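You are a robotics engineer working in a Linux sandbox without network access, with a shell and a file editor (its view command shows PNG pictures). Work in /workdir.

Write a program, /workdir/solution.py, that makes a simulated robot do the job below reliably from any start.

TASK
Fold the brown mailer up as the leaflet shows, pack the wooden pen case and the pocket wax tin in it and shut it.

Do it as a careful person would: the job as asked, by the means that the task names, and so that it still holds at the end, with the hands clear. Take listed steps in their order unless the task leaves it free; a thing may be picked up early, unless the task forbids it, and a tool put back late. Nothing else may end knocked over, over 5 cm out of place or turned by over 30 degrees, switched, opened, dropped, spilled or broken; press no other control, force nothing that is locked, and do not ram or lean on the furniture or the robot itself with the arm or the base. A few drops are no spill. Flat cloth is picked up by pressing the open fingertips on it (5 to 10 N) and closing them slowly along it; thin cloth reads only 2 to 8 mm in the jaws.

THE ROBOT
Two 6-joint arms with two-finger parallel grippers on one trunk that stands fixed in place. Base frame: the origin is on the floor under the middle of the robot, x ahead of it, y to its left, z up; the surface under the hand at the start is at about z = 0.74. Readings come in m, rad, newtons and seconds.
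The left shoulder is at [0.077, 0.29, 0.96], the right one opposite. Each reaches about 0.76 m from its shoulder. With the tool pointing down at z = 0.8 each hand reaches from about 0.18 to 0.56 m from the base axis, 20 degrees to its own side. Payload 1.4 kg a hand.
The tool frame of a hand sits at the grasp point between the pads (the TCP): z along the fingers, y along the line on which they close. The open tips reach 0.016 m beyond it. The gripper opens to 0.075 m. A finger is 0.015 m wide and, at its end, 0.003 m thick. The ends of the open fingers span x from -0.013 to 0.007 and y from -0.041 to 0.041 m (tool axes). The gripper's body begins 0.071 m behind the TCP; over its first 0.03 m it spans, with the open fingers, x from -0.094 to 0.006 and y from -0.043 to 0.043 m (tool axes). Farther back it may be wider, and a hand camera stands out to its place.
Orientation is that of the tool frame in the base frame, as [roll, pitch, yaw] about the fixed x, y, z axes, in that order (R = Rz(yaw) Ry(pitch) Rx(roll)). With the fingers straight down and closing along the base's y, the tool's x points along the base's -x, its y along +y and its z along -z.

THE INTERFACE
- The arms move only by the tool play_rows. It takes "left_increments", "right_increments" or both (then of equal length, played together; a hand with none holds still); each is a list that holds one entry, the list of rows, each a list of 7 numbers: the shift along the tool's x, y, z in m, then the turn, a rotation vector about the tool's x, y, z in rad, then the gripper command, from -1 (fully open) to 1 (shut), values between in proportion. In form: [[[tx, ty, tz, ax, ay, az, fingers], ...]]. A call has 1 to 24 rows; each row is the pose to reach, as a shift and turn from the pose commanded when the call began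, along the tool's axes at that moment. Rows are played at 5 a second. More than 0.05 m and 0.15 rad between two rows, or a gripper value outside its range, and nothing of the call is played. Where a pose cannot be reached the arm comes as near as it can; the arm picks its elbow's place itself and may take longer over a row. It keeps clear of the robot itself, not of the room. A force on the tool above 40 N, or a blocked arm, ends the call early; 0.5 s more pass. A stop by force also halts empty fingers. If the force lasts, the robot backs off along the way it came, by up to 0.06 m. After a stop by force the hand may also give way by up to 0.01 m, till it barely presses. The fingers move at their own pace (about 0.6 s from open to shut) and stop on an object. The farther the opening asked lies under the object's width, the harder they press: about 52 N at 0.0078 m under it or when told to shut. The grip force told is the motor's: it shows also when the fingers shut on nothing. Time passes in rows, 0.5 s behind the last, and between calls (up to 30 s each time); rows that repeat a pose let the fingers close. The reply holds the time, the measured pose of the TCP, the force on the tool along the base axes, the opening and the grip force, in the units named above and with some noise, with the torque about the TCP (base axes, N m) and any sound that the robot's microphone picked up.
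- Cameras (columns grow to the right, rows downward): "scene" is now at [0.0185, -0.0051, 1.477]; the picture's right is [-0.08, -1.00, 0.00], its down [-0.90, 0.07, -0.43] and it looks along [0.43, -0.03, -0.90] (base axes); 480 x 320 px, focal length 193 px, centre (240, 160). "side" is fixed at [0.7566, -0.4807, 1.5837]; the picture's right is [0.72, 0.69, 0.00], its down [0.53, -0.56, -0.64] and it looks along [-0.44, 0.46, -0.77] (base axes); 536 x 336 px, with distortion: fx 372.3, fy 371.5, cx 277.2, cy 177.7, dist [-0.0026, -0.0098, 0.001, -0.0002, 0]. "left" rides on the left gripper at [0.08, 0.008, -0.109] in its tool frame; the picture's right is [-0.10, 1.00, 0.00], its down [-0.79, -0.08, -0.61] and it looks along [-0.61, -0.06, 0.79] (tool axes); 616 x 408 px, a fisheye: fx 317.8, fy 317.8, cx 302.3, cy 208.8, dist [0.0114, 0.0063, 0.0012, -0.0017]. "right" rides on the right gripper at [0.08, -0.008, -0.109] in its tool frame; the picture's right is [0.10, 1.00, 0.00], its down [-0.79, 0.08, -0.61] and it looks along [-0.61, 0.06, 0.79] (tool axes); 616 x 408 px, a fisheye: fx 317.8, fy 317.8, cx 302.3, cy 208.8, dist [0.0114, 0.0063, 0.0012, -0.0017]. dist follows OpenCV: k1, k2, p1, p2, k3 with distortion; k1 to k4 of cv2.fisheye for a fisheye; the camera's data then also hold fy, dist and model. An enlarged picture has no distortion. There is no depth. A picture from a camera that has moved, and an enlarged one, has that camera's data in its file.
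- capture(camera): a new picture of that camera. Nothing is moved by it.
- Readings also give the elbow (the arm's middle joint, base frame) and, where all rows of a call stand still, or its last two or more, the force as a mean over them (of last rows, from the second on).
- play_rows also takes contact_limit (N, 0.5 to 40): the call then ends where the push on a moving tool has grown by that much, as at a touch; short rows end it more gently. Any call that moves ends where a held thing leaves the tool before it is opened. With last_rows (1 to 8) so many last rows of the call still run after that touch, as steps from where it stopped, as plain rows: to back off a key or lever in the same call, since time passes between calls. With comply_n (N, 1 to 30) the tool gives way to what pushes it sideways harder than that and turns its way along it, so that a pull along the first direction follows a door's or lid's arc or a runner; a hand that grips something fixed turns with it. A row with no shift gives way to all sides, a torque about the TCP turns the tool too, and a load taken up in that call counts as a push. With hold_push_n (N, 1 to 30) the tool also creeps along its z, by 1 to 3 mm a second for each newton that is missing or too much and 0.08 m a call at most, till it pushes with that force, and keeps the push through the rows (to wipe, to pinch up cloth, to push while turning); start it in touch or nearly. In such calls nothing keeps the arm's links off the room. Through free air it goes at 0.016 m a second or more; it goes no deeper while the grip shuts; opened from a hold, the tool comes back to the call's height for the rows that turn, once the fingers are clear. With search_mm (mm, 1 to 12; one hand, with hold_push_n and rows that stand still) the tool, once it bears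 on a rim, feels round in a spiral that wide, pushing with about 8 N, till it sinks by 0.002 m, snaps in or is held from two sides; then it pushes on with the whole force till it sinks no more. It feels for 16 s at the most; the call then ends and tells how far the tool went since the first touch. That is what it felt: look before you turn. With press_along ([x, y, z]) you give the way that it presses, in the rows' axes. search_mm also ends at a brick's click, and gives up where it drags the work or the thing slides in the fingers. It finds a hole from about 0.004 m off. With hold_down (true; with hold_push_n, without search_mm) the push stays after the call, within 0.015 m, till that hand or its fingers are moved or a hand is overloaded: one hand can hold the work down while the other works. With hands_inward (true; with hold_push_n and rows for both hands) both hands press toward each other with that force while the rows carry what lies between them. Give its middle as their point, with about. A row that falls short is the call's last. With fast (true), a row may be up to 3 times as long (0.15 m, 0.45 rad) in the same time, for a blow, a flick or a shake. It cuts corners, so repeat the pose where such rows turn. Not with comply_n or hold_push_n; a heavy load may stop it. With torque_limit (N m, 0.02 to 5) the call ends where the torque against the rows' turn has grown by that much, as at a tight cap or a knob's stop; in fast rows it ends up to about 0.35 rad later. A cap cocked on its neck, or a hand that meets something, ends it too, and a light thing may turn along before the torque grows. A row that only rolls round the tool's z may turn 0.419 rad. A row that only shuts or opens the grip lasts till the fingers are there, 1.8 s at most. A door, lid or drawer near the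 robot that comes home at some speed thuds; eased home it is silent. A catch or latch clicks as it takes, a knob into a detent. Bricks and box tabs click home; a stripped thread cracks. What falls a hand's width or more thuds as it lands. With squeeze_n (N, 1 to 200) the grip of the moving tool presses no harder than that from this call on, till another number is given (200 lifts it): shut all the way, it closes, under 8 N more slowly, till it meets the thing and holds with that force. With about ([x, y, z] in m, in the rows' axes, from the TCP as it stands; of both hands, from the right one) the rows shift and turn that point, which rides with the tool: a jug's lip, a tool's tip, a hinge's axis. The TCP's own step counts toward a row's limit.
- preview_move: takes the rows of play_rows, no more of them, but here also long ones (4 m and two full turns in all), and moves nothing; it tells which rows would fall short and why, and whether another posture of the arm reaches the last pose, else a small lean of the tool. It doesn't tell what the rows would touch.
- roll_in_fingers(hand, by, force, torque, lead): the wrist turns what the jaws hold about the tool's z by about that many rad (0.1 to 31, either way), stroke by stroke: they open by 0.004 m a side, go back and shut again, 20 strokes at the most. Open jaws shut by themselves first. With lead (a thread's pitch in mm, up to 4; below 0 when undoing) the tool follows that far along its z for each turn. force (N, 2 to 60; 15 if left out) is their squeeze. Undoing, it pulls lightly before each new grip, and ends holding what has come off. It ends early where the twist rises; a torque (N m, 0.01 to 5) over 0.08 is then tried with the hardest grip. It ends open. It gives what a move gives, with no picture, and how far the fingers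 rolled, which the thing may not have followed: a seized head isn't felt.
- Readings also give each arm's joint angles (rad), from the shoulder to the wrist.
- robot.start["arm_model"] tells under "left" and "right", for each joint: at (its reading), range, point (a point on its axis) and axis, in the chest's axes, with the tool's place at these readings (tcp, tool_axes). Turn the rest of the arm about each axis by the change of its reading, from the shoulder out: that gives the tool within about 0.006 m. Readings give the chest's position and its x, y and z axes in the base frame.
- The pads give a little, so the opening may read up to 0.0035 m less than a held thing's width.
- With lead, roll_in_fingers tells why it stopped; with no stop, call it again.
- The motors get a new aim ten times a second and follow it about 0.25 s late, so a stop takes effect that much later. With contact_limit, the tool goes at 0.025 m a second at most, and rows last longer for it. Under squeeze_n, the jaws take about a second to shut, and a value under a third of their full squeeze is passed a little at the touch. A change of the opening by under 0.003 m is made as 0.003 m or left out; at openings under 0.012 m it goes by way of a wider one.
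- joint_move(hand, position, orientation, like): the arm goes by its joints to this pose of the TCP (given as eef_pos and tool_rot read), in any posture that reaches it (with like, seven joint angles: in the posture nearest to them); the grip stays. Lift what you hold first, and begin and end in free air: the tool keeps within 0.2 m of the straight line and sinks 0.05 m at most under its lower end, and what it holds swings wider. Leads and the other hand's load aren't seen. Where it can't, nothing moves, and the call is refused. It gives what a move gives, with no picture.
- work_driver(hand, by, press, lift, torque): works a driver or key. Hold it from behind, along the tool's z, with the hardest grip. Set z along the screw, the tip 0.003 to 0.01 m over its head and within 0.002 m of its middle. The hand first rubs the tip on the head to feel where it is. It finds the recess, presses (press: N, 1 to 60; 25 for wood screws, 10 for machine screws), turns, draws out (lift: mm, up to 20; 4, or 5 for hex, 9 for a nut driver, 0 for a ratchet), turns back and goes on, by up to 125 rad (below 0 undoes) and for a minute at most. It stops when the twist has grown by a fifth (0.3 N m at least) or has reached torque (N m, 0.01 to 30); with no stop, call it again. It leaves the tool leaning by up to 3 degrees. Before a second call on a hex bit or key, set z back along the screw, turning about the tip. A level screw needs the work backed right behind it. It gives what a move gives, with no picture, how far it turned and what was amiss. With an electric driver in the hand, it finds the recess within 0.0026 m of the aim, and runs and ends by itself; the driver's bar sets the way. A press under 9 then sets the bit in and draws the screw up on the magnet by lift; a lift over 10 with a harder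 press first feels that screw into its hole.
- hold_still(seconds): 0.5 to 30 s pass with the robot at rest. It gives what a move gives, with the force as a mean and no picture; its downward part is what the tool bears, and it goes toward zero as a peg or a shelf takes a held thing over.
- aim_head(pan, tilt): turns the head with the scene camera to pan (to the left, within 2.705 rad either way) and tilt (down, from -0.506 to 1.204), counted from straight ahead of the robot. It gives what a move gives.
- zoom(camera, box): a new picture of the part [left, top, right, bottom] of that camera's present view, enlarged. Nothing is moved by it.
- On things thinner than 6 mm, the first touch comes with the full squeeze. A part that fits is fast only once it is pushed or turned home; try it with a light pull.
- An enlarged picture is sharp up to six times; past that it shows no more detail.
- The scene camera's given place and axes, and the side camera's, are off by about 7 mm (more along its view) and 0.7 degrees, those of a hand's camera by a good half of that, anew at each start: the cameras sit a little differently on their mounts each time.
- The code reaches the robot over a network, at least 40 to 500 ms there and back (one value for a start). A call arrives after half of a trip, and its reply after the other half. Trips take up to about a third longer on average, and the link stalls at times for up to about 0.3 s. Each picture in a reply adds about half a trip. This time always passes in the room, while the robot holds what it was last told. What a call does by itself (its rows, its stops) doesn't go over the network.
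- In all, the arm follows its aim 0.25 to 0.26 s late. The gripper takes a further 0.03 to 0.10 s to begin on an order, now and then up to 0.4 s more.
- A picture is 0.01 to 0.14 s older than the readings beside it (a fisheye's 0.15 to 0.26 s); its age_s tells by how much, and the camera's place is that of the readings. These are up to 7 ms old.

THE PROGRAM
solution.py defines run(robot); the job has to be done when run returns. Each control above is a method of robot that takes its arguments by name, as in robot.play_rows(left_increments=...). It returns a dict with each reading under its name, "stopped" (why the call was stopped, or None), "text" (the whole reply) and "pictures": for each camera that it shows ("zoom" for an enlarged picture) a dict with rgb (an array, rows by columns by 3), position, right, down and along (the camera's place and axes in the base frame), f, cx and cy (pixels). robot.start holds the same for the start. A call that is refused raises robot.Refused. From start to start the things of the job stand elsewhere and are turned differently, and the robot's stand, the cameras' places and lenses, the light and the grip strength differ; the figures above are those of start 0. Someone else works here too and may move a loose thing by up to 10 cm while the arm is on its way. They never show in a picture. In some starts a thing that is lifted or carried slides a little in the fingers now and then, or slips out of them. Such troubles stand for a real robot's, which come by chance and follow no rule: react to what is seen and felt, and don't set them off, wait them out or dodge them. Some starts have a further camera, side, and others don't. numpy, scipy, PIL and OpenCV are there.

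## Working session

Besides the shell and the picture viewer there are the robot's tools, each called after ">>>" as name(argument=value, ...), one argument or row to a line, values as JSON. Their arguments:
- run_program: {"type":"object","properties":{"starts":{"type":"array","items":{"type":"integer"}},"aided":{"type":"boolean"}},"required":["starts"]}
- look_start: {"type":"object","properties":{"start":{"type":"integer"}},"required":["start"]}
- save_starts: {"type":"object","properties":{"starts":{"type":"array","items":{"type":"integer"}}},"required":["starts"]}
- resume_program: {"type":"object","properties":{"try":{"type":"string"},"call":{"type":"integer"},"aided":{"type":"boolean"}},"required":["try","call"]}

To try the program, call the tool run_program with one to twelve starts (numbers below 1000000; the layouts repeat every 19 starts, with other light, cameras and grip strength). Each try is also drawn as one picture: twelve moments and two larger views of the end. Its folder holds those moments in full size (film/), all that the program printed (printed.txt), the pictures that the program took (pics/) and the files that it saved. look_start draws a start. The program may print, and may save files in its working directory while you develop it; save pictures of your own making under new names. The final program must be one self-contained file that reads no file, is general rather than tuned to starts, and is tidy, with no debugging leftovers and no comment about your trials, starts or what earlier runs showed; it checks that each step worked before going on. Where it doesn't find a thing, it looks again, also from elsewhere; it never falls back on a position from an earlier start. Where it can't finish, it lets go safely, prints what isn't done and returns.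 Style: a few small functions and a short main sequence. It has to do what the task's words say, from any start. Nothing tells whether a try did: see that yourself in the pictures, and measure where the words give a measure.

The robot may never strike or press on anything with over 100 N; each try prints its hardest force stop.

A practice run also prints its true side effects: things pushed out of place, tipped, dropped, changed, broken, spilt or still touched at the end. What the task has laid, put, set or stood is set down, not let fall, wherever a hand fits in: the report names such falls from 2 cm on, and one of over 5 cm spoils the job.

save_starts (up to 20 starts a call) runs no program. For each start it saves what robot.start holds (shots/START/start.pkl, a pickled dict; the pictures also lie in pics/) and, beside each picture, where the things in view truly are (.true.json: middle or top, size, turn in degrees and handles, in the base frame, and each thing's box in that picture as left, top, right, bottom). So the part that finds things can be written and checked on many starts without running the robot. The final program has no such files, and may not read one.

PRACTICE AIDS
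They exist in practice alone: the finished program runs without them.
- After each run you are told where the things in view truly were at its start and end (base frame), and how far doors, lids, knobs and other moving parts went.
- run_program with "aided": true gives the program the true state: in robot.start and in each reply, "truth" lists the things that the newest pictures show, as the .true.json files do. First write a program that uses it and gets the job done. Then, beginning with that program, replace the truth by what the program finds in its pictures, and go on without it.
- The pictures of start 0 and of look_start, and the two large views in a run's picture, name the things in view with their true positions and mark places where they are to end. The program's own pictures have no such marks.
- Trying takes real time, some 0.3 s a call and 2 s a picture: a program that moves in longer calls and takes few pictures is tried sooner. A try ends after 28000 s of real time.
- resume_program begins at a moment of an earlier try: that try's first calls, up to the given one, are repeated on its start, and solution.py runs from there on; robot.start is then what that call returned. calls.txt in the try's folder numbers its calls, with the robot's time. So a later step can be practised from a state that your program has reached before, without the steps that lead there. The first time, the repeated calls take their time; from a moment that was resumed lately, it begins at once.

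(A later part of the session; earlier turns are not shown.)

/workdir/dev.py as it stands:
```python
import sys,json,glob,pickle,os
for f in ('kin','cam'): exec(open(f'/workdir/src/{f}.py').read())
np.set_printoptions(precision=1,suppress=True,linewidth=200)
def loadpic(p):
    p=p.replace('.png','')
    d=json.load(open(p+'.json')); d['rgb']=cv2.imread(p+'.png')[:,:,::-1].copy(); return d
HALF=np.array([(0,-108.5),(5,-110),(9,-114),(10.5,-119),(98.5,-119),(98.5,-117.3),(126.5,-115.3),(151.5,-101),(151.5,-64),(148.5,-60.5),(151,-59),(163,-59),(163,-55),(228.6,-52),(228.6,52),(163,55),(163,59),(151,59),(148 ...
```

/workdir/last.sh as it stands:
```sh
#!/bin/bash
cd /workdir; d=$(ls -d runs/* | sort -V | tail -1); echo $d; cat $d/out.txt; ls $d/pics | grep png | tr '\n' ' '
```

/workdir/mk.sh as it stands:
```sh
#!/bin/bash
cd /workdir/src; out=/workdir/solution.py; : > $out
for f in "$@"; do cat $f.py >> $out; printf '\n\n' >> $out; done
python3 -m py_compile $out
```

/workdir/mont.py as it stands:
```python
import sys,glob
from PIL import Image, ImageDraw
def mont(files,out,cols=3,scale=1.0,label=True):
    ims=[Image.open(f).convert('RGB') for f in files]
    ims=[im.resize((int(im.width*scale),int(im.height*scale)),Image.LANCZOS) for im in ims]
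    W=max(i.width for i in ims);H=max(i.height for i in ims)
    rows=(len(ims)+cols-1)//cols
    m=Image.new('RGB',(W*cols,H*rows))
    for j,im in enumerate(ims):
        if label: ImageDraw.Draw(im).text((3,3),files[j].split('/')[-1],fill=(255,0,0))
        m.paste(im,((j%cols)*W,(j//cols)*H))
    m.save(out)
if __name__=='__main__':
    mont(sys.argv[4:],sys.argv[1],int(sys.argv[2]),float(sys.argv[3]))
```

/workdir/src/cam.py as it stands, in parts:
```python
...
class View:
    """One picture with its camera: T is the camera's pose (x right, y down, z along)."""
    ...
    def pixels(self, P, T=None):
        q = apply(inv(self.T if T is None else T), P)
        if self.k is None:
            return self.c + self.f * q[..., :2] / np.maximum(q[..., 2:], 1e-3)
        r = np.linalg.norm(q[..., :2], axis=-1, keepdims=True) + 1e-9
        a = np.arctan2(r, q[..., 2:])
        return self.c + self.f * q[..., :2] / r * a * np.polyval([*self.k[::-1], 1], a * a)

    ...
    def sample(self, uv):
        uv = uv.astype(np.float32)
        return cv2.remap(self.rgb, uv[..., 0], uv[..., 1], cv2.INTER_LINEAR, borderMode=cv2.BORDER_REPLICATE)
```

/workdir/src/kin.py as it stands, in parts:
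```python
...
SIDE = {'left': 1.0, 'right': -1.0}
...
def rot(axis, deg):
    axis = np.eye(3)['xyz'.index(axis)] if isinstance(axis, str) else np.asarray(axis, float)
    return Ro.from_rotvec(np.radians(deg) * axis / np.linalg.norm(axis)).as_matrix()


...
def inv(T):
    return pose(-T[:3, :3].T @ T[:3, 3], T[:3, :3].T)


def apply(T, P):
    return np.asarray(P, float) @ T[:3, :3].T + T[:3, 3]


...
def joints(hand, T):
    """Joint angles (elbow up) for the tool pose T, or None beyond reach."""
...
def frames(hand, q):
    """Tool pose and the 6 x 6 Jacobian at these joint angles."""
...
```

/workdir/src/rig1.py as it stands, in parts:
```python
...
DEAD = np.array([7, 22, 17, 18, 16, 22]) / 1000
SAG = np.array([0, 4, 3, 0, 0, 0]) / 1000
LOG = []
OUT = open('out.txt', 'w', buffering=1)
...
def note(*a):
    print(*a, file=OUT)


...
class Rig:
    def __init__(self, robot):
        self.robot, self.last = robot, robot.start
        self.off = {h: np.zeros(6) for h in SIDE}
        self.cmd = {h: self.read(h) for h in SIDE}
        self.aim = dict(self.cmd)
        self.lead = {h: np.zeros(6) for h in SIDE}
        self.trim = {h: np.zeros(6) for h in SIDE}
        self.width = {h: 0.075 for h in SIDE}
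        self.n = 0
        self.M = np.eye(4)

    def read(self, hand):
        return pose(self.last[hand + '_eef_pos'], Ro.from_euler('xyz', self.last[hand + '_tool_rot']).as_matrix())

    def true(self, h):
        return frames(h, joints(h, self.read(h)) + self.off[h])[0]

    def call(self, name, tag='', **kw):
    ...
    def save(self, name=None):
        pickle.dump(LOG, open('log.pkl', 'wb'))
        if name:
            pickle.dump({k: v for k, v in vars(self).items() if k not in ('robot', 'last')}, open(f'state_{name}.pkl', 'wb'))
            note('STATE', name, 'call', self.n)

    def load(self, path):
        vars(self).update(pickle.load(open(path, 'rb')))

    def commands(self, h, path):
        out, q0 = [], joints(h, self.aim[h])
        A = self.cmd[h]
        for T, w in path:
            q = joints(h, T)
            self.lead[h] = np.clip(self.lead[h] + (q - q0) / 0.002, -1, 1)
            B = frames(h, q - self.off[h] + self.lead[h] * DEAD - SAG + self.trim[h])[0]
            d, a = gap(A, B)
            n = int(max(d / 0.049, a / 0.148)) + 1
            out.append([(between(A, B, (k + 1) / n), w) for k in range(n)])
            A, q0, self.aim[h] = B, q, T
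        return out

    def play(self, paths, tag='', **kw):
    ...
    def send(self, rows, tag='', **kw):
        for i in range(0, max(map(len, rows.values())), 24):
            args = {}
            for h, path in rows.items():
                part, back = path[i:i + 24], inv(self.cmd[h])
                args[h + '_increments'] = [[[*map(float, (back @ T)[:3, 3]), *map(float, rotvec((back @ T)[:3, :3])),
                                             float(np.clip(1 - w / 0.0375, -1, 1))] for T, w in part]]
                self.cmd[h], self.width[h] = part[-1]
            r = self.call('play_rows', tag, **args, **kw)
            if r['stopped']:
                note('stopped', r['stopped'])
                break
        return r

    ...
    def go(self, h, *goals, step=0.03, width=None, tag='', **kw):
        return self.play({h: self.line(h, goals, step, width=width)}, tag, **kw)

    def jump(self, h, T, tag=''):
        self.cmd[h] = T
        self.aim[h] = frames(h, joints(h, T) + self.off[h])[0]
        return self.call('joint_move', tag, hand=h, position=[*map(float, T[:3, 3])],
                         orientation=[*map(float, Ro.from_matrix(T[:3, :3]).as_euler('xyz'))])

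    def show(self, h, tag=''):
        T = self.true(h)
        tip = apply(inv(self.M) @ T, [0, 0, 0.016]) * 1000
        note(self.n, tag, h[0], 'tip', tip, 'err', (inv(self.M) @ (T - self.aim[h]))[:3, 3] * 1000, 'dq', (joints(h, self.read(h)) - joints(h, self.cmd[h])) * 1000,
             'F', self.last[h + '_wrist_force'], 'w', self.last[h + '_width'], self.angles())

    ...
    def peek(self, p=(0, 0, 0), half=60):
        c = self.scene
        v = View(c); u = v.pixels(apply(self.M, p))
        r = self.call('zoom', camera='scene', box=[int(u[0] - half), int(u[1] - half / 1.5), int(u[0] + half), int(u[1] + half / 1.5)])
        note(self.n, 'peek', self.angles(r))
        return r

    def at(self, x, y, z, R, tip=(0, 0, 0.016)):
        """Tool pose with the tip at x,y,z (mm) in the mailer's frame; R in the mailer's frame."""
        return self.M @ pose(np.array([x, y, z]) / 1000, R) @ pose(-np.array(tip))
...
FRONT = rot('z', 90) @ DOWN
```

```bash
/workdir/last.sh
```

```text
runs/004_start15
[ 0.4  0.1  2.5 -0.9  0.4  0.9]
5  r tip [ 80.  -29.5 244.7] err [  2.2  -0.5 -13.9] dq [ -8.2 -21.3 -13.  139.6  11.1 -68.2] F [1.5, -0.1, 1.2] w 0.0  @[0.35, 0.056, 0.741] -104.0 t0
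[ 0.5 -0.1  2.7 -0.9  0.5 -0.6]
7  r tip [ 78.2 -28.1 263.5] err [0.4 1.1 4.1] dq [-11.1  16.7 -20.4  22.7 -17.4  38.8] F [4.1, 0.4, -0.1] w 0.0749  @[0.35, 0.056, 0.741] -104.0 t0
[ 0.5 -0.1  2.7 -0.9  0.5 -0.6]
9  r tip [ 77.7 -27.2 265.9] err [-0.1  1.9  6.4] dq [ -7.8  12.7 -15.4  10.2 -10.    8.8] F [3.5, 1.1, 0.1] w 0.0  @[0.35, 0.056, 0.741] -104.0 t0
STATE a call 11
12  l tip [-50.8   8.2  57.9] err [-0.7 -1.8 -2. ] dq [ -3.9 -21.6  30.3  10.2  30.4 -13.3] F [-6.2, 1.4, 0.4] w 0.0  @[0.35, 0.056, 0.741] -104.0 t0
13 30 l tip [-48.7   9.8  32.2] err [ 1.3 -0.2  2.3] dq [ -3.5 -24.9 -12.9  21.   18.5  -8.4] F [0.5, 0.8, 1.0] w 0.0  @[0.35, 0.056, 0.741] -104.0 t0
14 15 l tip [-48.3  10.7  17. ] err [1.7 0.6 2.1] dq [ -2.5 -23.9 -14.3  18.7  18.7  -7.2] F [0.9, 0.4, 2.1] w 0.0  @[0.35, 0.056, 0.741] -104.0 t0
15 8 l tip [-48.4  10.7   9. ] err [1.6 0.6 1. ] dq [ -2.9 -21.1 -14.1  15.9  18.7  -7.6] F [0.2, 0.3, 1.4] w 0.0  @[0.35, 0.056, 0.741] -104.0 t0
16 3 l tip [-48.4  10.8   4.8] err [1.7 0.7 1.9] dq [ -2.7 -23.2 -14.6  18.4  18.7  -7.4] F [1.0, 0.7, 2.3] w 0.0  @[0.35, 0.056, 0.741] -104.0 t0
17 -2 l tip [-48.4  10.7   1.8] err [1.6 0.7 3.8] dq [ -3.6 -28.1 -14.4  23.6  16.7  -8.4] F [0.7, 0.8, 3.0] w 0.0  @[0.349, 0.056, 0.741] -104.0 t0
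18 -7 l tip [-46.7  10.8   1.5] err [3.2 0.8 8.4] dq [ -4.4 -36.9 -13.9  32.5   2.6  -9.7] F [-0.4, 1.4, 6.3] w 0.0  @[0.349, 0.054, 0.741] -104.0 t0
19 -12 l tip [-43.8  10.7   0.9] err [ 5.8  0.6 12.6] dq [ -3.5 -43.5 -10.5  40.1 -14.5  -7.4] F [-2.4, 3.5, 8.1] w 0.0  @[0.348, 0.052, 0.741] -103.0 t0
20 -17 l tip [-42.1  10.9   0.6] err [ 7.2  0.9 17.1] dq [ -9.2 -48.   -4.3  48.1 -39.8  -7.9] F [-3.3, 3.4, 9.7] w 0.0  @[0.348, 0.05, 0.741] -103.0 t0
21 -22 l tip [-40.1  12.1   0.2] err [ 9.1  2.1 21.6] dq [ -9.  -52.7  -1.4  61.5 -51.9  -0.2] F [-4.6, 5.0, 10.6] w 0.0  @[0.348, 0.047, 0.741] -103.0 t0
22 peek  @[0.348, 0.047, 0.741] -103.0 t0
STATE b call 22
23  r tip [  45.7 -138.5   44.7] err [ 5.5 -3.5 14.8] dq [  1.9 -74.9 -17.6  94.1 -10.2  -9. ] F [0.0, -0.5, 1.9] w 0.0  @[0.348, 0.047, 0.741] -103.0 t0
24 15 r tip [  42.8 -137.7   45.9] err [ 2.8 -2.8 30.9] dq [   1.2 -124.   -27.7  139.6  -10.1   -9.4] F [-0.1, -0.2, 1.1] w 0.0  @[0.348, 0.047, 0.741] -103.0 t0
25 5 r tip [  42.9 -137.8   45.8] err [ 2.9 -2.8 40.8] dq [   1.4 -157.7  -32.8  178.5  -10.    -9.3] F [-1.0, 1.0, 2.4] w 0.0  @[0.348, 0.047, 0.741] -103.0 t0
26 0 r tip [  43.  -137.8   45.6] err [ 3.  -2.8 45.7] dq [   1.5 -174.   -36.8  200.7   -9.6   -8.8] F [-0.5, 0.6, 2.8] w 0.0  @[0.348, 0.047, 0.741] -103.0 t0
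27 -5 r tip [  43.1 -137.8   45.5] err [ 3.1 -2.9 50.6] dq [   1.6 -191.6  -37.9  219.5   -9.5   -8.6] F [-0.1, 0.0, 2.1] w 0.0  @[0.348, 0.046, 0.741] -103.0 t0
28 -10 r tip [  43.2 -137.8   45.4] err [ 3.2 -2.9 55.5] dq [   1.5 -209.2  -38.8  238.    -9.6   -8.7] F [0.7, 0.6, 1.5] w 0.0  @[0.348, 0.046, 0.741] -103.0 t0
STATE c call 28
29 -130 r tip [  34.5 -130.2   53.3] err [-5.3 -0.2 61.2] dq [   8.1 -159.2  -36.9  210.7   10.7   14.6] F [-2.2, -0.9, -3.3] w 0.0  @[0.348, 0.046, 0.741] -103.0 t0
30 -125 r tip [  37.1 -126.3   52.5] err [-2.8 -1.2 60.4] dq [   8.8 -187.3  -32.6  222.6    8.8   10.7] F [-1.6, -2.2, 0.1] w 0.0  @[0.348, 0.046, 0.741] -103.0 t0
31 -120 r tip [  39.6 -121.9   49.5] err [-0.5 -1.8 57.5] dq [  11.  -199.   -29.9  229.6   13.5   16.5] F [-1.5, -2.1, 1.5] w 0.0  @[0.348, 0.046, 0.741] -103.0 t0
32 -115 r tip [  41.5 -116.2   48.8] err [ 1.4 -1.2 56.9] dq [   9.  -199.6  -26.7  233.4   15.3   17.2] F [-1.9, -2.4, 1.0] w 0.0  @[0.348, 0.046, 0.741] -103.0 t0
33 -110 r tip [  42.8 -112.7   48.6] err [ 2.7 -2.7 56.7] dq [  12.1 -202.4  -20.9  231.2   16.1   16.4] F [-3.4, -2.7, 1.3] w 0.0  @[0.348, 0.046, 0.741] -103.0 t0
34 -105 r tip [  44.9 -107.9   47.6] err [ 4.7 -2.7 55.7] dq [   7.8 -202.1  -16.4  227.8    9.9   15.3] F [-2.9, -3.1, 0.8] w 0.0  @[0.348, 0.046, 0.741] -103.0 t0
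36 peek  @[0.348, 0.046, 0.741] -103.0 t0
STATE d call 36
37 0 r tip [  37.9 -105.7   57.2] err [-2.1 -0.6 57.2] dq [   7.  -143.1  -39.2  209.7    8.3   10.5] F [-0.8, -0.8, -2.8] w 0.0  @[0.348, 0.046, 0.741] -103.0 t0
38 peek  @[0.349, 0.046, 0.741] -103.0 t0
39 5 r tip [  37.9 -105.4   62.4] err [-2.1 -1.3 57.4] dq [   9.4 -139.2  -45.5  214.5    9.9   13.1] F [-1.8, -0.2, -3.0] w 0.0  @[0.349, 0.046, 0.741] -103.0 t0
40 peek  @[0.349, 0.046, 0.741] -103.0 t0
41 10 r tip [  37.4 -105.    67.6] err [-2.5 -1.9 57.6] dq [  11.  -135.8  -50.4  214.8    9.5   12.6] F [-0.4, -0.5, -3.1] w 0.0  @[0.349, 0.046, 0.741] -103.0 t0
42 peek  @[0.349, 0.046, 0.741] -103.0 t0
43 15 r tip [  36.9 -102.7   73.9] err [-3.1 -0.7 58.9] dq [   8.9 -132.6  -60.   220.3   10.6    9.8] F [-1.1, 0.6, -3.5] w 0.0  @[0.349, 0.046, 0.741] -103.0 t0
44 peek  @[0.349, 0.046, 0.741] -103.0 t0
45 20 r tip [  38.  -102.2   76.5] err [-2.1 -1.1 56.5] dq [   9.6 -124.2  -60.5  216.6   11.3   11.4] F [-0.3, 0.1, -3.4] w 0.0  @[0.349, 0.046, 0.741] -103.0 t0
46 peek  @[0.349, 0.046, 0.741] -103.0 t0
47 30 r tip [ 36.7 -99.   88.5] err [-3.3  0.1 58.5] dq [   7.6 -117.2  -75.8  221.6   11.4   10.5] F [-0.5, 0.4, -3.4] w 0.0  @[0.349, 0.046, 0.741] -103.0 t0
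48 peek  @[0.349, 0.046, 0.741] -103.0 t0
STATE e call 49
000_left.png 000_right.png 000_scene.png 000_side.png 004_scene.png 006_zoom.png 009_zoom.png 011_zoom.png 027_zoom.png 043_right.png 044_zoom.png 046_zoom.png 048_zoom.png 051_zoom.png 053_zoom.png 055_zoom.png 058_zoom.png 059_right.png 
```

```bash
cd /workdir; d=runs/004_start15; python3 mont.py my/a.png 2 1.6 $d/pics/0{06,09,11,44}_zoom.png; python3 -c "
import pickle
L=pickle.load(open('$d/log.pkl','rb'))
print(L[24]['text'])
print(L[4]['text'][-600:])
"
```

```text
time: 42.1
left_eef_pos: [0.3732, 0.0994, 0.7562]
left_tool_rot: [-2.434, 0.004, 2.948]
left_wrist_force: [-4.4, 3.1, 11.1]
left_moment: [-0.01, -0.09, -0.03]
left_width: 0.0
left_grip_force: 44.1
left_joint angles: [0.267, 0.819, 0.0, 1.808, 0.449, 0.866, 0.094]
left_elbow: [0.265, 0.2439, 1.1401]
right_eef_pos: [0.2045, 0.0411, 0.7967]
right_tool_rot: [2.817, 0.269, 2.847]
right_wrist_force: [-1.0, 1.0, 2.4]
right_moment: [-0.05, 0.07, 0.09]
right_width: 0.0
right_grip_force: 39.8
right_joint angles: [1.15, 0.36, 0.0, 2.234, 0.185, 1.782, 1.361]
right_elbow: [0.1059, -0.1969, 1.2069]
right hand out of reach, approached as far as the arm can: row 2 (row 2: the arm would meet the robot's body; short by 0.007 m and 0.0 rad)
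right joints allow a turn about the tool's z of: [0.0, 0.0]
chest position: [-0.0, 0.0, 0.96]
chest axes: [[1.0, 0.0, 0.0001], [0.0, 1.0, -0.0001], [-0.0001, 0.0001, 1.0]]
head pan, tilt: [0.0, 1.15]
e: 0.1
left_joint angles: [-0.176, 0.082, 0.0, 1.855, 1.215, 1.569, -0.188]
left_elbow: [0.1009, 0.3069, 1.223]
right_eef_pos: [0.3104, -0.0261, 0.9815]
right_tool_rot: [1.689, 0.482, -3.133]
right_wrist_force: [1.5, -0.1, 1.2]
right_moment: [-0.04, 0.0, -0.06]
right_width: 0.0
right_grip_force: 44.8
right_joint angles: [0.368, 0.141, 0.0, 2.484, -0.798, 0.428, 0.852]
right_elbow: [0.113, -0.2791, 1.221]
right joints allow a turn about the tool's z of: [1.047, -2.967]
chest position: [0.0001, 0.0, 0.96]
chest axes: [[1.0, 0.0, 0.0], [0.0, 1.0, 0.0], [0.0, 0.0, 1.0]]
head pan, tilt: [0.0, 1.15]
```

View /workdir/my/a.png

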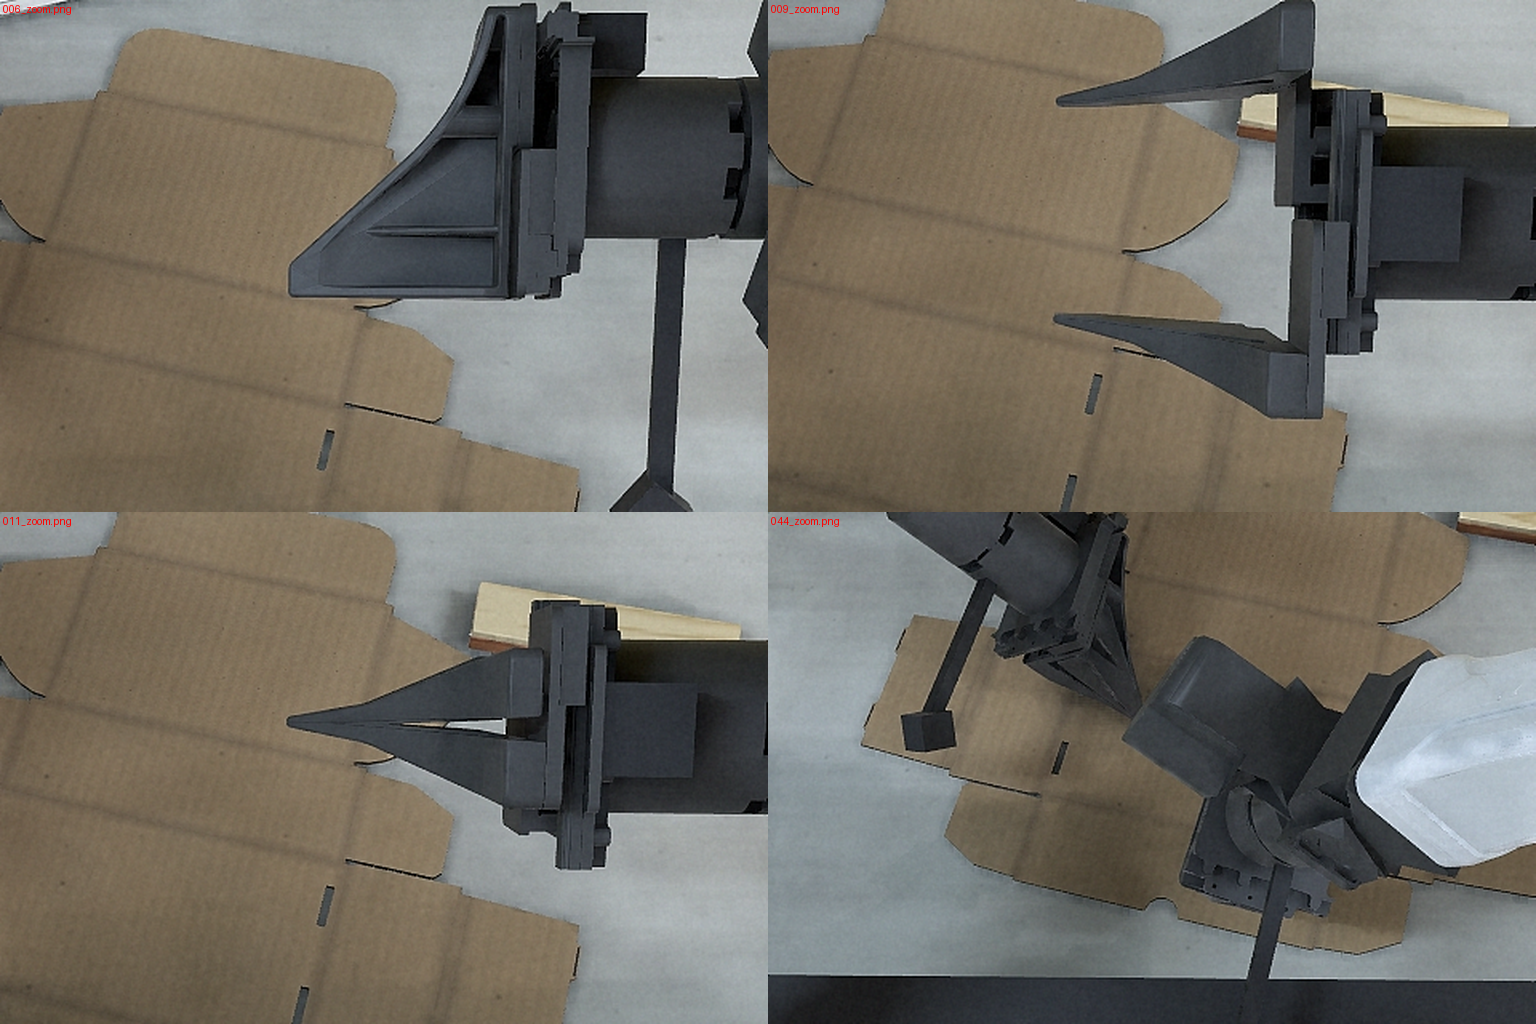

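```bash
cd /workdir
cat > an5.py <<'E'
exec(open('dev.py').read())
np.set_printoptions(precision=2)
L=pickle.load(open('runs/004_start15/log.pkl','rb'))
P=[e for e in L if e['tag']=='press'][:9];h='left'
for e in P[2:]:
    qc=joints(h,e['cmd'][h]); q=np.delete(e[h+'_joint angles'],2);T,J=frames(h,q)
    print((q-qc)*1000,J.T@np.r_[e[h+'_wrist_force'],e[h+'_moment']], e[h+'_moment'])
# platform edge from scene pictures
for s in (1,14,15,16):
    d=loadpic(f'shots/{s}/pics/000_scene');v=View(d)
    g=v.rgb.mean(2)
    for z in (.85,.87,.89,.91):
        xs=np.arange(.05,.25,.002);ys=np.arange(-.15,.15,.02)
        X,Y=np.meshgrid(xs,ys);c=v.sample(v.pixels(np.stack([X,Y,X*0+z],-1))).std(0).sum(-1)
        print(s,z,xs[np.argmax(c>25)].round(3),end='; ')
    print()
E
python3 an5.py
```

```text
[ -2.76 -19.69 -16.73  16.82  18.24  -7.52] [-0.08 -0.44 -0.21  0.06 -0.04  0.01] [0.07, 0.03, -0.05]
[ -2.76 -22.27 -15.39  19.06  18.24  -8.52] [-0.39 -0.88 -0.6  -0.05 -0.02  0.03] [0.09, 0.02, -0.02]
[ -2.76 -27.03 -15.68  24.11  17.24  -8.52] [-0.35 -1.05 -0.58  0.03 -0.1   0.03] [0.08, 0.02, -0.04]
[ -4.76 -35.98 -14.81  32.96   3.24  -8.52] [-0.35 -1.94 -0.62  0.35 -0.42  0.12] [0.07, -0.01, -0.01]
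[ -4.76 -43.1  -10.39  39.62 -14.76  -7.52] [-0.59 -1.99  0.14  0.96 -0.48  0.13] [0.06, 0.04, -0.03]
[ -7.76 -47.39  -4.4   50.07 -38.76  -7.52] [-0.35 -2.43  0.16  1.09 -0.75  0.11] [0.02, -0.04, -0.06]
[ -9.76 -52.84  -0.84  63.3  -50.76  -0.52] [-0.56 -2.47  0.6   1.38 -0.69  0.03] [0.04, -0.12, -0.09]
1 0.85 0.172; 1 0.87 0.166; 1 0.89 0.162; 1 0.91 0.158; 
14 0.85 0.186; 14 0.87 0.182; 14 0.89 0.164; 14 0.91 0.086; 
15 0.85 0.18; 15 0.87 0.174; 15 0.89 0.168; 15 0.91 0.164; 
16 0.85 0.188; 16 0.87 0.182; 16 0.89 0.178; 16 0.91 0.172; 
```

```bash
cd /workdir; python3 - <<'E'
s=open('src/rig1.py').read()
s=s.replace("LOG = []","STIFF = np.array([80, 80, 80, 40, 10, 10.])\nLOG = []")
s=s.replace("""        self.n = 0
""","""        self.n = 0
        self.force = {h: np.zeros(3) for h in SIDE}
""",1)
s=s.replace("""            B = frames(h, q - self.off[h] + self.lead[h] * DEAD - SAG + self.trim[h])[0]
""","""            F = self.M[:3, :3] @ self.force[h]
            push = frames(h, q)[1].T @ np.r_[F, np.cross(T[:3, 2] * .016, F)] / STIFF
            B = frames(h, q - self.off[h] + self.lead[h] * DEAD - SAG + self.trim[h] + push)[0]
""")
s=s.replace("""            if r['stopped']:
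""","""            if 'out of reach' in r['text']:
                note([l for l in r['text'].split('\\n') if 'out of reach' in l]); self.save(); raise SystemExit
            if r['stopped']:
""")
s=s.replace("""    def jump(self""","""    def press(self, h, F, **kw):
        self.force[h] = np.array(F, float)
        return self.play({h: [(self.aim[h], self.width[h])] * 2}, **kw)

    def jump(self""")
open('src/rig1.py','w').write(s)
E
cat > src/e2.py <<'E'
def run(robot):
    g = Rig(robot)
    g.load('/workdir/runs/004_start15/state_a.pkl')
    R = rot('y', -35) @ FRONT
    g.go('left', g.at(-50, 10, 60, R), g.at(-50, 10, 20, R), width=0); g.show('left')
    g.go('left', g.at(-50, 10, 2, R), step=.005, tag='press'); g.show('left')
    for f in (5, 10, 15):
        g.press('left', [0, 0, -f]); g.show('left', f)
    g.peek()
    g.save('b')
    R = rot('z', 90) @ FRONT
    g.go('right', g.at(50, -130, 80, R), g.at(50, -130, 20, R), width=0); g.show('right')
    g.go('right', g.at(50, -130, 0, R), step=.005, tag='press'); g.show('right')
    g.press('right', [0, 0, -2]); g.show('right')
    g.save('c')
    for y in (-125, -121):
        g.go('right', g.at(50, y, 0, R), step=.003, tag='push'); g.show('right', y)
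    g.press('right', [0, 4, -1]); g.show('right')
    g.call('capture', camera='right'); g.peek()
    g.save('d')
    g.force['right'] = np.array([0, 4., 0])
    for a in (5, 10, 15, 20, 30, 40, 50):
        c, s = np.cos(np.radians(a)), np.sin(np.radians(a))
        g.force['right'] = np.array([0, 4 * c, -4 * s * .5])
        g.go('right', g.at(50, -57.5 - 63 * c, 61.5 * s, R), step=.003, tag='lift'); g.show('right', a)
    g.call('capture', camera='right'); g.peek()
    g.save('e')
E
./mk.sh kin cam rig1 e2
```

```text
(no output)
```

>>> resume_program(
  try="runs/004_start15",
  call=11,
  aided=true,
)

```text
start 15: the program ran to its end; ended at 52 s after 23 calls; force stops 0; side effects: order box is still touched; picture: runs/005_start15/film.png
truly, at the start (base frame, m): brown mailer middle [0.35, 0.056, 0.741], turned -104.0 degrees; wooden pen case middle [0.527, -0.205, 0.749], turned 79.0 degrees; brown mailer inside top [0.353, 0.055, 0.743], turned -104.0 degrees; pocket wax tin middle [0.469, 0.436, 0.749], turned -19.0 degrees; brown mailer right inner wall middle [0.303, -0.137, 0.741], turned to 0.0 degrees (shut 90.0, open 0.0); brown mailer right wall top middle [0.311, -0.105, 0.741], turned to 0.0 degrees (shut 90.0, open 0.0); brown mailer left inner wall middle [0.396, 0.249, 0.741], turned to 0.0 degrees (shut 90.0, open 0.0); brown mailer left front ear middle [0.294, 0.196, 0.741], turned to -0.0 degrees (shut 90.0, open 0.0); brown mailer right outer wall middle [0.319, -0.072, 0.741], turned to -0.0 degrees (shut 90.0, open 0.0); brown mailer left wall top middle [0.388, 0.217, 0.741], turned to 0.0 degrees (shut 90.0, open 0.0); brown mailer right back ear middle [0.405, -0.084, 0.741], turned to 0.0 degrees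 (shut 90.0, open 0.0); brown mailer left outer wall middle [0.38, 0.184, 0.741], turned to -0.0 degrees (shut 90.0, open 0.0); brown mailer right front ear middle [0.236, -0.043, 0.741], turned to -0.0 degrees (shut 90.0, open 0.0); brown mailer right lid wing middle [0.493, -0.094, 0.741], turned to 0.0 degrees (shut 90.0, open 0.0)
truly, at the end (base frame, m): brown mailer middle [0.352, 0.055, 0.741], turned -102.0 degrees; wooden pen case middle [0.527, -0.205, 0.749], turned 79.0 degrees; brown mailer inside top [0.356, 0.054, 0.743], turned -102.0 degrees; pocket wax tin middle [0.469, 0.436, 0.749], turned -19.0 degrees; brown mailer left outer wall middle [0.38, 0.183, 0.742], turned to 0.0 degrees (shut 90.0, open 0.0); brown mailer front wall middle [0.266, 0.073, 0.742], turned to 0.7 degrees (shut 90.0, open 0.0); brown mailer right front ear middle [0.241, -0.047, 0.742], turned to 0.0 degrees (shut 90.0, open 0.0); brown mailer back wall middle [0.438, 0.036, 0.741], turned to 0.0 degrees (shut 90.0, open 0.0); brown mailer left back ear middle [0.462, 0.157, 0.742], turned to 0.0 degrees (shut 90.0, open 0.0); brown mailer left wall top middle [0.387, 0.217, 0.742], turned to -0.0 degrees (shut 90.0, open 0.0); brown mailer left front ear middle [0.293, 0.193, 0.742], turned to 0.0 degrees (shut 90.0, open 0.0); brown mailer right outer wall middle [0.324, -0.074, 0.742], turned to 0.0 degrees (shut 90.0, open 0.0); brown mailer left inner wall middle [0.394, 0.249, 0.742], turned to -0.0 degrees (shut 90.0, open 0.0); brown mailer right wall top middle [0.317, -0.107, 0.742], turned to 0.0 degrees (shut 90.0, open 0.0); brown mailer left lid wing middle [0.547, 0.128, 0.742], turned to 0.0 degrees (shut 90.0, open 0.0); brown mailer lid middle [0.522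, 0.018, 0.741], turned to -0.0 degrees (shut 90.0, open 0.0)
truly, parts that move: brown mailer right inner wall turns from 90 (shut) to 0 (open) degrees: 0 at the start, 0 to 0 on the way, -0 at the end; brown mailer right wall top turns from 90 (shut) to 0 (open) degrees: 0 at the start, 0 to 0 on the way, 0 at the end; brown mailer left inner wall turns from 90 (shut) to 0 (open) degrees: 0 at the start, 0 to 0 on the way, -0 at the end; brown mailer left front ear turns from 90 (shut) to 0 (open) degrees: -0 at the start, -0 to -0 on the way, 0 at the end; brown mailer right outer wall turns from 90 (shut) to 0 (open) degrees: -0 at the start, -0 to -0 on the way, 0 at the end; brown mailer left wall top turns from 90 (shut) to 0 (open) degrees: 0 at the start, 0 to 0 on the way, -0 at the end; brown mailer right back ear turns from 90 (shut) to 0 (open) degrees: 0 at the start, 0 to 0 on the way, 0 at the end; brown mailer left outer wall turns from 90 (shut) to 0 (open) degrees: -0 at the start, -0 to -0 on the way, 0 at the end
```

```bash
/workdir/last.sh
```

```text
runs/005_start15
12  l tip [-48.8   6.3  19.1] err [ 1.2 -3.5 -0.8] dq [ -2.5 -19.4  -5.7  18.7  19.8 -12.1] F [-0.2, 0.5, 2.2] w 0.0  @[0.35, 0.056, 0.741] -104.0 t0
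13  l tip [-48.4   8.4   2.8] err [ 1.6 -1.6  0.8] dq [ -2.5 -25.6  -3.6  11.1  18.6  -9.6] F [0.3, 0.0, 2.9] w 0.0  @[0.35, 0.056, 0.741] -104.0 t0
14 5 l tip [-48.8   8.7   0.9] err [ 1.2 -1.4 -1.1] dq [ -2.8 -40.6 -12.6  11.1 -33.5   0.1] F [-1.9, 1.3, 6.9] w 0.0  @[0.349, 0.056, 0.741] -104.0 t0
15 10 l tip [-49.7   8.6  -0.3] err [ 0.5 -1.5 -2.2] dq [ -1.9 -59.7 -20.9  14.7 -78.5  13.4] F [-0.2, 0.4, 11.0] w 0.0  @[0.349, 0.056, 0.741] -104.0 t0
16 15 l tip [-50.    8.4  -1.4] err [ 0.2 -1.6 -3.3] dq [  -2.   -76.7  -30.2   18.7 -130.8   23.3] F [0.4, 1.5, 15.4] w 0.0  @[0.349, 0.056, 0.741] -104.0 t0
17 peek  @[0.349, 0.056, 0.741] -104.0 t0
STATE b call 17
18  r tip [  55.1 -130.    19.9] err [ 4.8 -0.  -0.1] dq [ -4.6 -15.3 -13.7  35.9  -9.8   6.5] F [0.3, 0.4, 0.5] w 0.0  @[0.349, 0.056, 0.741] -104.0 t0
19  r tip [  48.7 -130.1    4.4] err [-1.2 -0.2  4.4] dq [ -1.8 -30.3 -13.   22.6 -10.9   5.1] F [0.4, 1.7, 7.1] w 0.0  @[0.349, 0.056, 0.741] -104.0 t0
20  r tip [  48.9 -129.7    4.2] err [-1.   0.2  4.2] dq [ -2.7 -39.2 -15.9  23.7  -9.4   4.2] F [-0.6, -0.1, 7.9] w 0.0  @[0.349, 0.056, 0.741] -104.0 t0
STATE c call 20
21 -125 r tip [  49.  -128.3    4.3] err [-1.  -3.4  4.3] dq [ 17.8 -34.4   9.9  11.4 -12.6  15.8] F [-5.2, -4.9, 5.8] w 0.0  @[0.349, 0.056, 0.741] -104.0 t0
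22 -121 r tip [  49.2 -128.1    4.3] err [-0.8 -6.8  4.3] dq [ 18.7 -37.6  15.6  -3.6 -30.   18.7] F [-4.9, -3.8, 4.2] w 0.0  @[0.349, 0.056, 0.741] -104.0 t0
23  r tip [  50.8 -119.2    4.2] err [0.7 1.7 4.2] dq [ 24.9 -26.5  14.9   6.3 -80.3  27.1] F [-6.3, -3.2, 2.3] w 0.0  @[0.35, 0.056, 0.741] -103.0 t0
25 peek  @[0.35, 0.056, 0.741] -103.0 t0
STATE d call 25
26 5 r tip [  50.9 -118.7    6.2] err [0.8 1.5 0.8] dq [ 25.6  29.9  16.6  -1.6 -79.3  29.8] F [-4.9, 0.2, -3.0] w 0.0 fw=1 @[0.35, 0.056, 0.741] -103.0 t0
27 10 r tip [  52.2 -117.     7.6] err [ 1.9  2.5 -3.1] dq [ 23.2  40.3  14.8  -4.6 -76.5  27.5] F [-3.1, 1.4, -4.7] w 0.0 fw=2 @[0.351, 0.055, 0.741] -103.0 t0
28 15 r tip [  52.7 -116.5   10.6] err [ 2.5  1.7 -5.3] dq [ 24.4  41.9  20.5 -13.  -74.9  28.7] F [-4.5, 1.3, -4.5] w 0.0 fw=4 @[0.351, 0.055, 0.741] -102.0 t0
29 20 r tip [ 53.  -95.9  20.9] err [ 2.8 19.8 -0.1] dq [  3.4  31.   15.8 -14.  -15.3  18. ] F [0.2, -0.5, -3.2] w 0.0 fw=1 @[0.352, 0.055, 0.741] -102.0 t0
30 30 r tip [ 54.6 -91.8  29.3] err [ 4.3 19.1 -1.5] dq [  6.2  29.9  21.7 -17.7  -2.8  13.7] F [-1.1, 0.3, -2.8] w 0.0 fw=1 @[0.352, 0.055, 0.741] -102.0 t0
31 40 r tip [ 54.8 -86.7  36.8] err [ 4.4 18.  -2.8] dq [  6.4  31.3  21.7 -20.1   2.1   8. ] F [-1.2, 0.5, -3.1] w 0.0 fw=1 @[0.352, 0.055, 0.741] -102.0 t0
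32 50 r tip [ 55.6 -81.7  43.5] err [ 5.2 15.2 -3.7] dq [  9.9  30.3  24.8 -21.4  11.8  15.6] F [-1.6, -0.2, -2.4] w 0.0 fw=1 @[0.352, 0.055, 0.741] -102.0 t0
34 peek fw=1 @[0.352, 0.055, 0.741] -102.0 t0
STATE e call 34
022_zoom.png 031_right.png 032_zoom.png 042_right.png 043_zoom.png 
```

```bash
cd /workdir; d=runs/005_start15; python3 mont.py my/a.png 2 1.3 $d/pics/0{31_right,32_zoom,42_right,43_zoom}.png; cat $d/calls.txt | tail -25 | tr '\n' ';'
```

```text
10 14.5 s zoom;11 19.8 s play_rows;12 23.1 s play_rows;13 24.8 s play_rows;14 26.1 s play_rows;15 27.3 s play_rows;16 28.5 s play_rows;17 28.8 s zoom;18 32.6 s play_rows;19 34.4 s play_rows;20 35.7 s play_rows;21 37.0 s play_rows;22 38.2 s play_rows;23 39.5 s play_rows;24 39.8 s capture;25 40.3 s zoom;26 41.7 s play_rows;27 43.0 s play_rows;28 44.3 s play_rows;29 45.6 s play_rows;30 47.3 s play_rows;31 48.9 s play_rows;32 50.6 s play_rows;33 50.9 s capture;34 51.3 s zoom;
```

View /workdir/my/a.png

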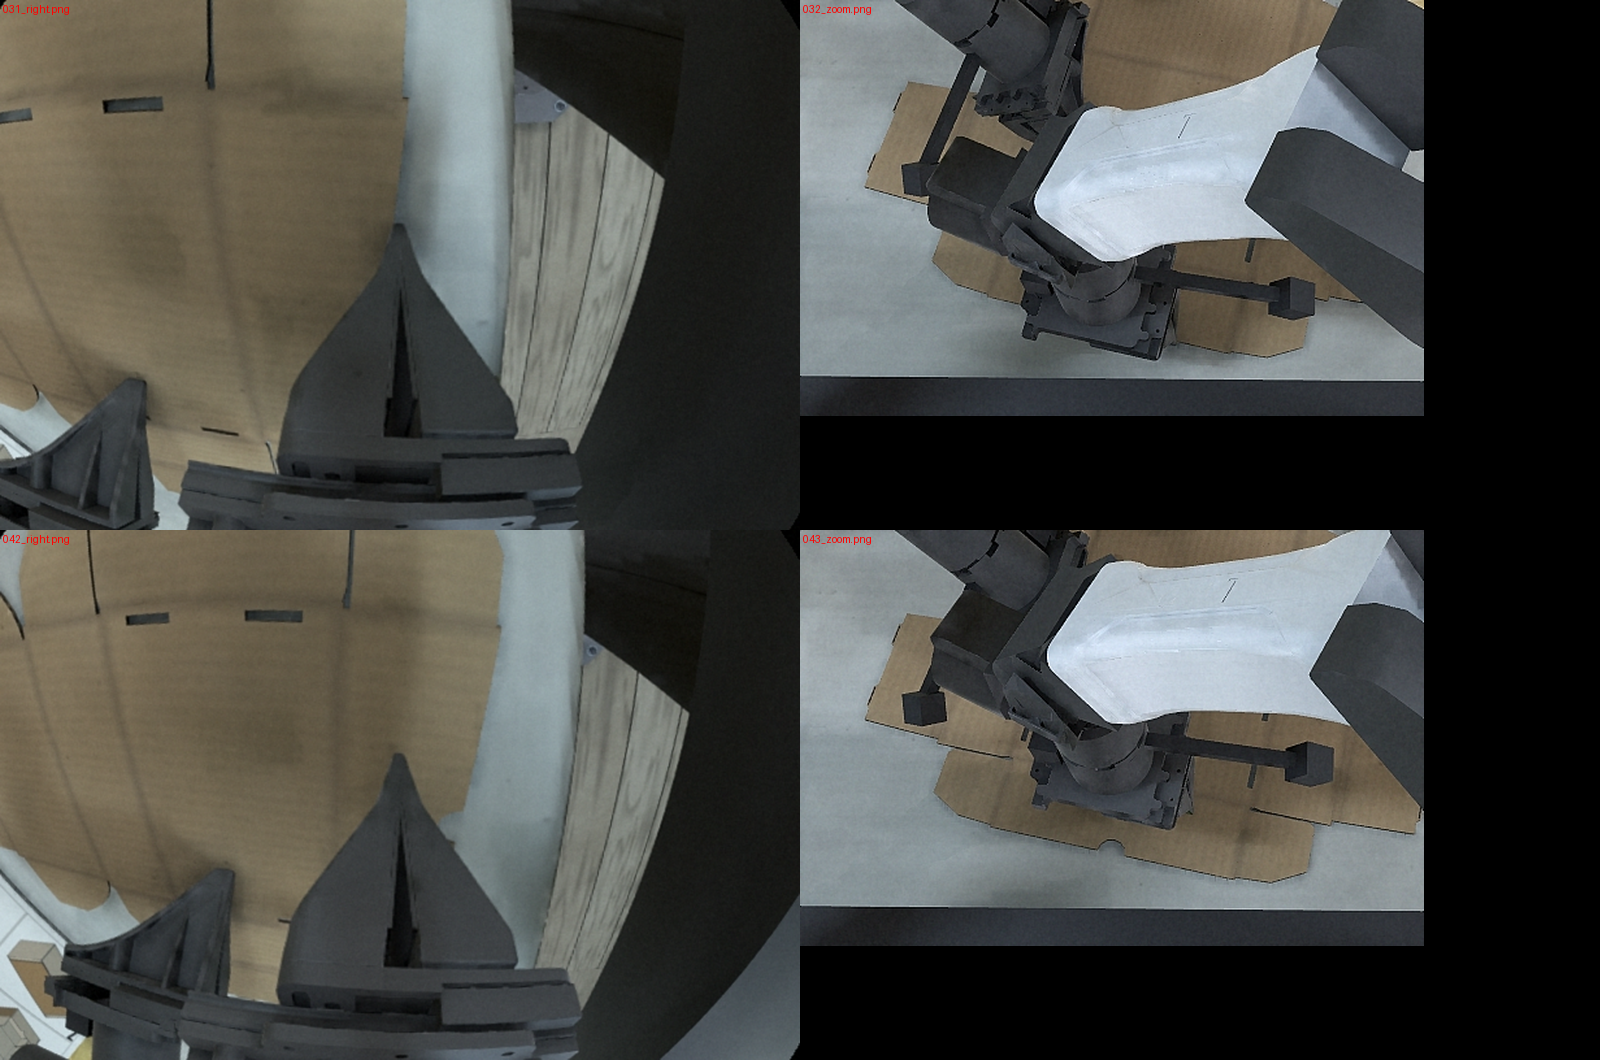

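```bash
cd /workdir
cat > src/e2.py <<'E'
def run(robot):
    g = Rig(robot)
    g.load('/workdir/runs/005_start15/state_b.pkl')
    R = rot('y', 55) @ FRONT
    w = .04; tip = (0.001, -w / 2 - .001, .016)
    at = lambda x, y, z: g.at(x, y, z, R, tip)
    def show(t):
        g.show('right', t); note('    ftip', apply(inv(g.M) @ g.true('right'), tip) * 1000)
    g.go('right', at(245, 0, 80), at(245, 0, 20), width=w); show('')
    for z in (10, 5, 2, -1):
        g.go('right', at(245, 0, z), step=.005, tag='press'); show(z)
    g.call('capture', camera='right')
    g.save('c')
    for x in (238, 232, 226, 220, 214, 208):
        g.go('right', at(x, 0, -1), step=.003, tag='push'); show(x)
    g.call('capture', camera='right'); g.peek((200, 0, 0))
    g.save('d')
    for z in (5, 10, 20, 30):
        g.go('right', at(208, 0, z), step=.003, tag='lift'); show(z)
    g.call('capture', camera='right'); g.peek((200, 0, 0))
    g.save('e')
E
./mk.sh kin cam rig1 e2
```

```text
(no output)
```

>>> resume_program(
  try="runs/005_start15",
  call=17,
  aided=true,
)

```text
start 15: the program crashed; ended at 47 s after 14 calls; force stops 0; side effects: order box is still touched; order box right inner is still touched; picture: runs/006_start15/film.png
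truly, at the start (base frame, m): brown mailer middle [0.35, 0.056, 0.741], turned -104.0 degrees; wooden pen case middle [0.527, -0.205, 0.749], turned 79.0 degrees; brown mailer inside top [0.353, 0.055, 0.743], turned -104.0 degrees; pocket wax tin middle [0.469, 0.436, 0.749], turned -19.0 degrees; brown mailer right inner wall middle [0.303, -0.137, 0.741], turned to 0.0 degrees (shut 90.0, open 0.0); brown mailer right wall top middle [0.311, -0.105, 0.741], turned to 0.0 degrees (shut 90.0, open 0.0); brown mailer left inner wall middle [0.396, 0.249, 0.741], turned to 0.0 degrees (shut 90.0, open 0.0); brown mailer left front ear middle [0.294, 0.196, 0.741], turned to -0.0 degrees (shut 90.0, open 0.0); brown mailer right outer wall middle [0.319, -0.072, 0.741], turned to -0.0 degrees (shut 90.0, open 0.0); brown mailer left wall top middle [0.388, 0.217, 0.741], turned to 0.0 degrees (shut 90.0, open 0.0); brown mailer right back ear middle [0.405, -0.084, 0.741], turned to 0.0 degrees (shut 90.0, open 0.0); brown mailer left outer wall middle [0.38, 0.184, 0.741], turned to -0.0 degrees (shut 90.0, open 0.0); brown mailer right front ear middle [0.236, -0.043, 0.741], turned to -0.0 degrees (shut 90.0, open 0.0); brown mailer right lid wing middle [0.493, -0.094, 0.741], turned to 0.0 degrees (shut 90.0, open 0.0)
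truly, at the end (base frame, m): brown mailer middle [0.351, 0.065, 0.741], turned -104.0 degrees; wooden pen case middle [0.527, -0.205, 0.749], turned 79.0 degrees; brown mailer inside top [0.355, 0.064, 0.743], turned -104.0 degrees; pocket wax tin middle [0.469, 0.436, 0.749], turned -19.0 degrees; brown mailer right inner wall middle [0.301, -0.127, 0.742], turned to 0.3 degrees (shut 90.0, open 0.0); brown mailer right wall top middle [0.309, -0.095, 0.742], turned to 0.2 degrees (shut 90.0, open 0.0); brown mailer left outer wall middle [0.384, 0.193, 0.742], turned to 0.0 degrees (shut 90.0, open 0.0); brown mailer left back ear middle [0.465, 0.163, 0.742], turned to 0.0 degrees (shut 90.0, open 0.0); brown mailer back wall middle [0.436, 0.043, 0.741], turned to -0.0 degrees (shut 90.0, open 0.0); brown mailer right outer wall middle [0.318, -0.062, 0.742], turned to 0.0 degrees (shut 90.0, open 0.0); brown mailer left wall top middle [0.392, 0.226, 0.742], turned to -0.0 degrees (shut 90.0, open 0.0); brown mailer left front ear middle [0.298, 0.206, 0.742], turned to 0.0 degrees (shut 90.0, open 0.0); brown mailer front wall middle [0.266, 0.087, 0.742], turned to 0.0 degrees (shut 90.0, open 0.0); brown mailer right back ear middle [0.404, -0.075, 0.742], turned to 0.0 degrees (shut 90.0, open 0.0); brown mailer left inner wall middle [0.4, 0.258, 0.742], turned to -0.0 degrees (shut 90.0, open 0.0); brown mailer right front ear middle [0.236, -0.032, 0.742], turned to 0.0 degrees (shut 90.0, open 0.0)
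truly, parts that move: brown mailer right inner wall turns from 90 (shut) to 0 (open) degrees: 0 at the start, 0 to 0.3 on the way, 0.3 at the end; brown mailer right wall top turns from 90 (shut) to 0 (open) degrees: 0 at the start, 0 to 0.2 on the way, 0.2 at the end; brown mailer left inner wall turns from 90 (shut) to 0 (open) degrees: 0 at the start, 0 to 0 on the way, -0 at the end; brown mailer left front ear turns from 90 (shut) to 0 (open) degrees: -0 at the start, -0 to -0 on the way, 0 at the end; brown mailer right outer wall turns from 90 (shut) to 0 (open) degrees: -0 at the start, -0 to 0.1 on the way, 0 at the end; brown mailer left wall top turns from 90 (shut) to 0 (open) degrees: 0 at the start, 0 to 0 on the way, -0 at the end; brown mailer right back ear turns from 90 (shut) to 0 (open) degrees: 0 at the start, 0 to 0 on the way, 0 at the end; brown mailer left outer wall turns from 90 (shut) to 0 (open) degrees: -0 at the start, -0 to -0 on the way, 0 at the end
Traceback (most recent call last):
  File "solution.py", line 275, in run
    g.call('capture', camera='right'); g.peek((200, 0, 0))
                                       ~~~~~~^^^^^^^^^^^^^
  File "solution.py", line 249, in peek
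    r = self.call('zoom', camera='scene', box=[int(u[0] - half), int(u[1] - half / 1.5), int(u[0] + half), int(u[1] + half / 1.5)])
  File "solution.py", line 152, in call
    r = getattr(self.robot, name)(**kw)
Refused: 37203985 is not a number from 0 to 480
```

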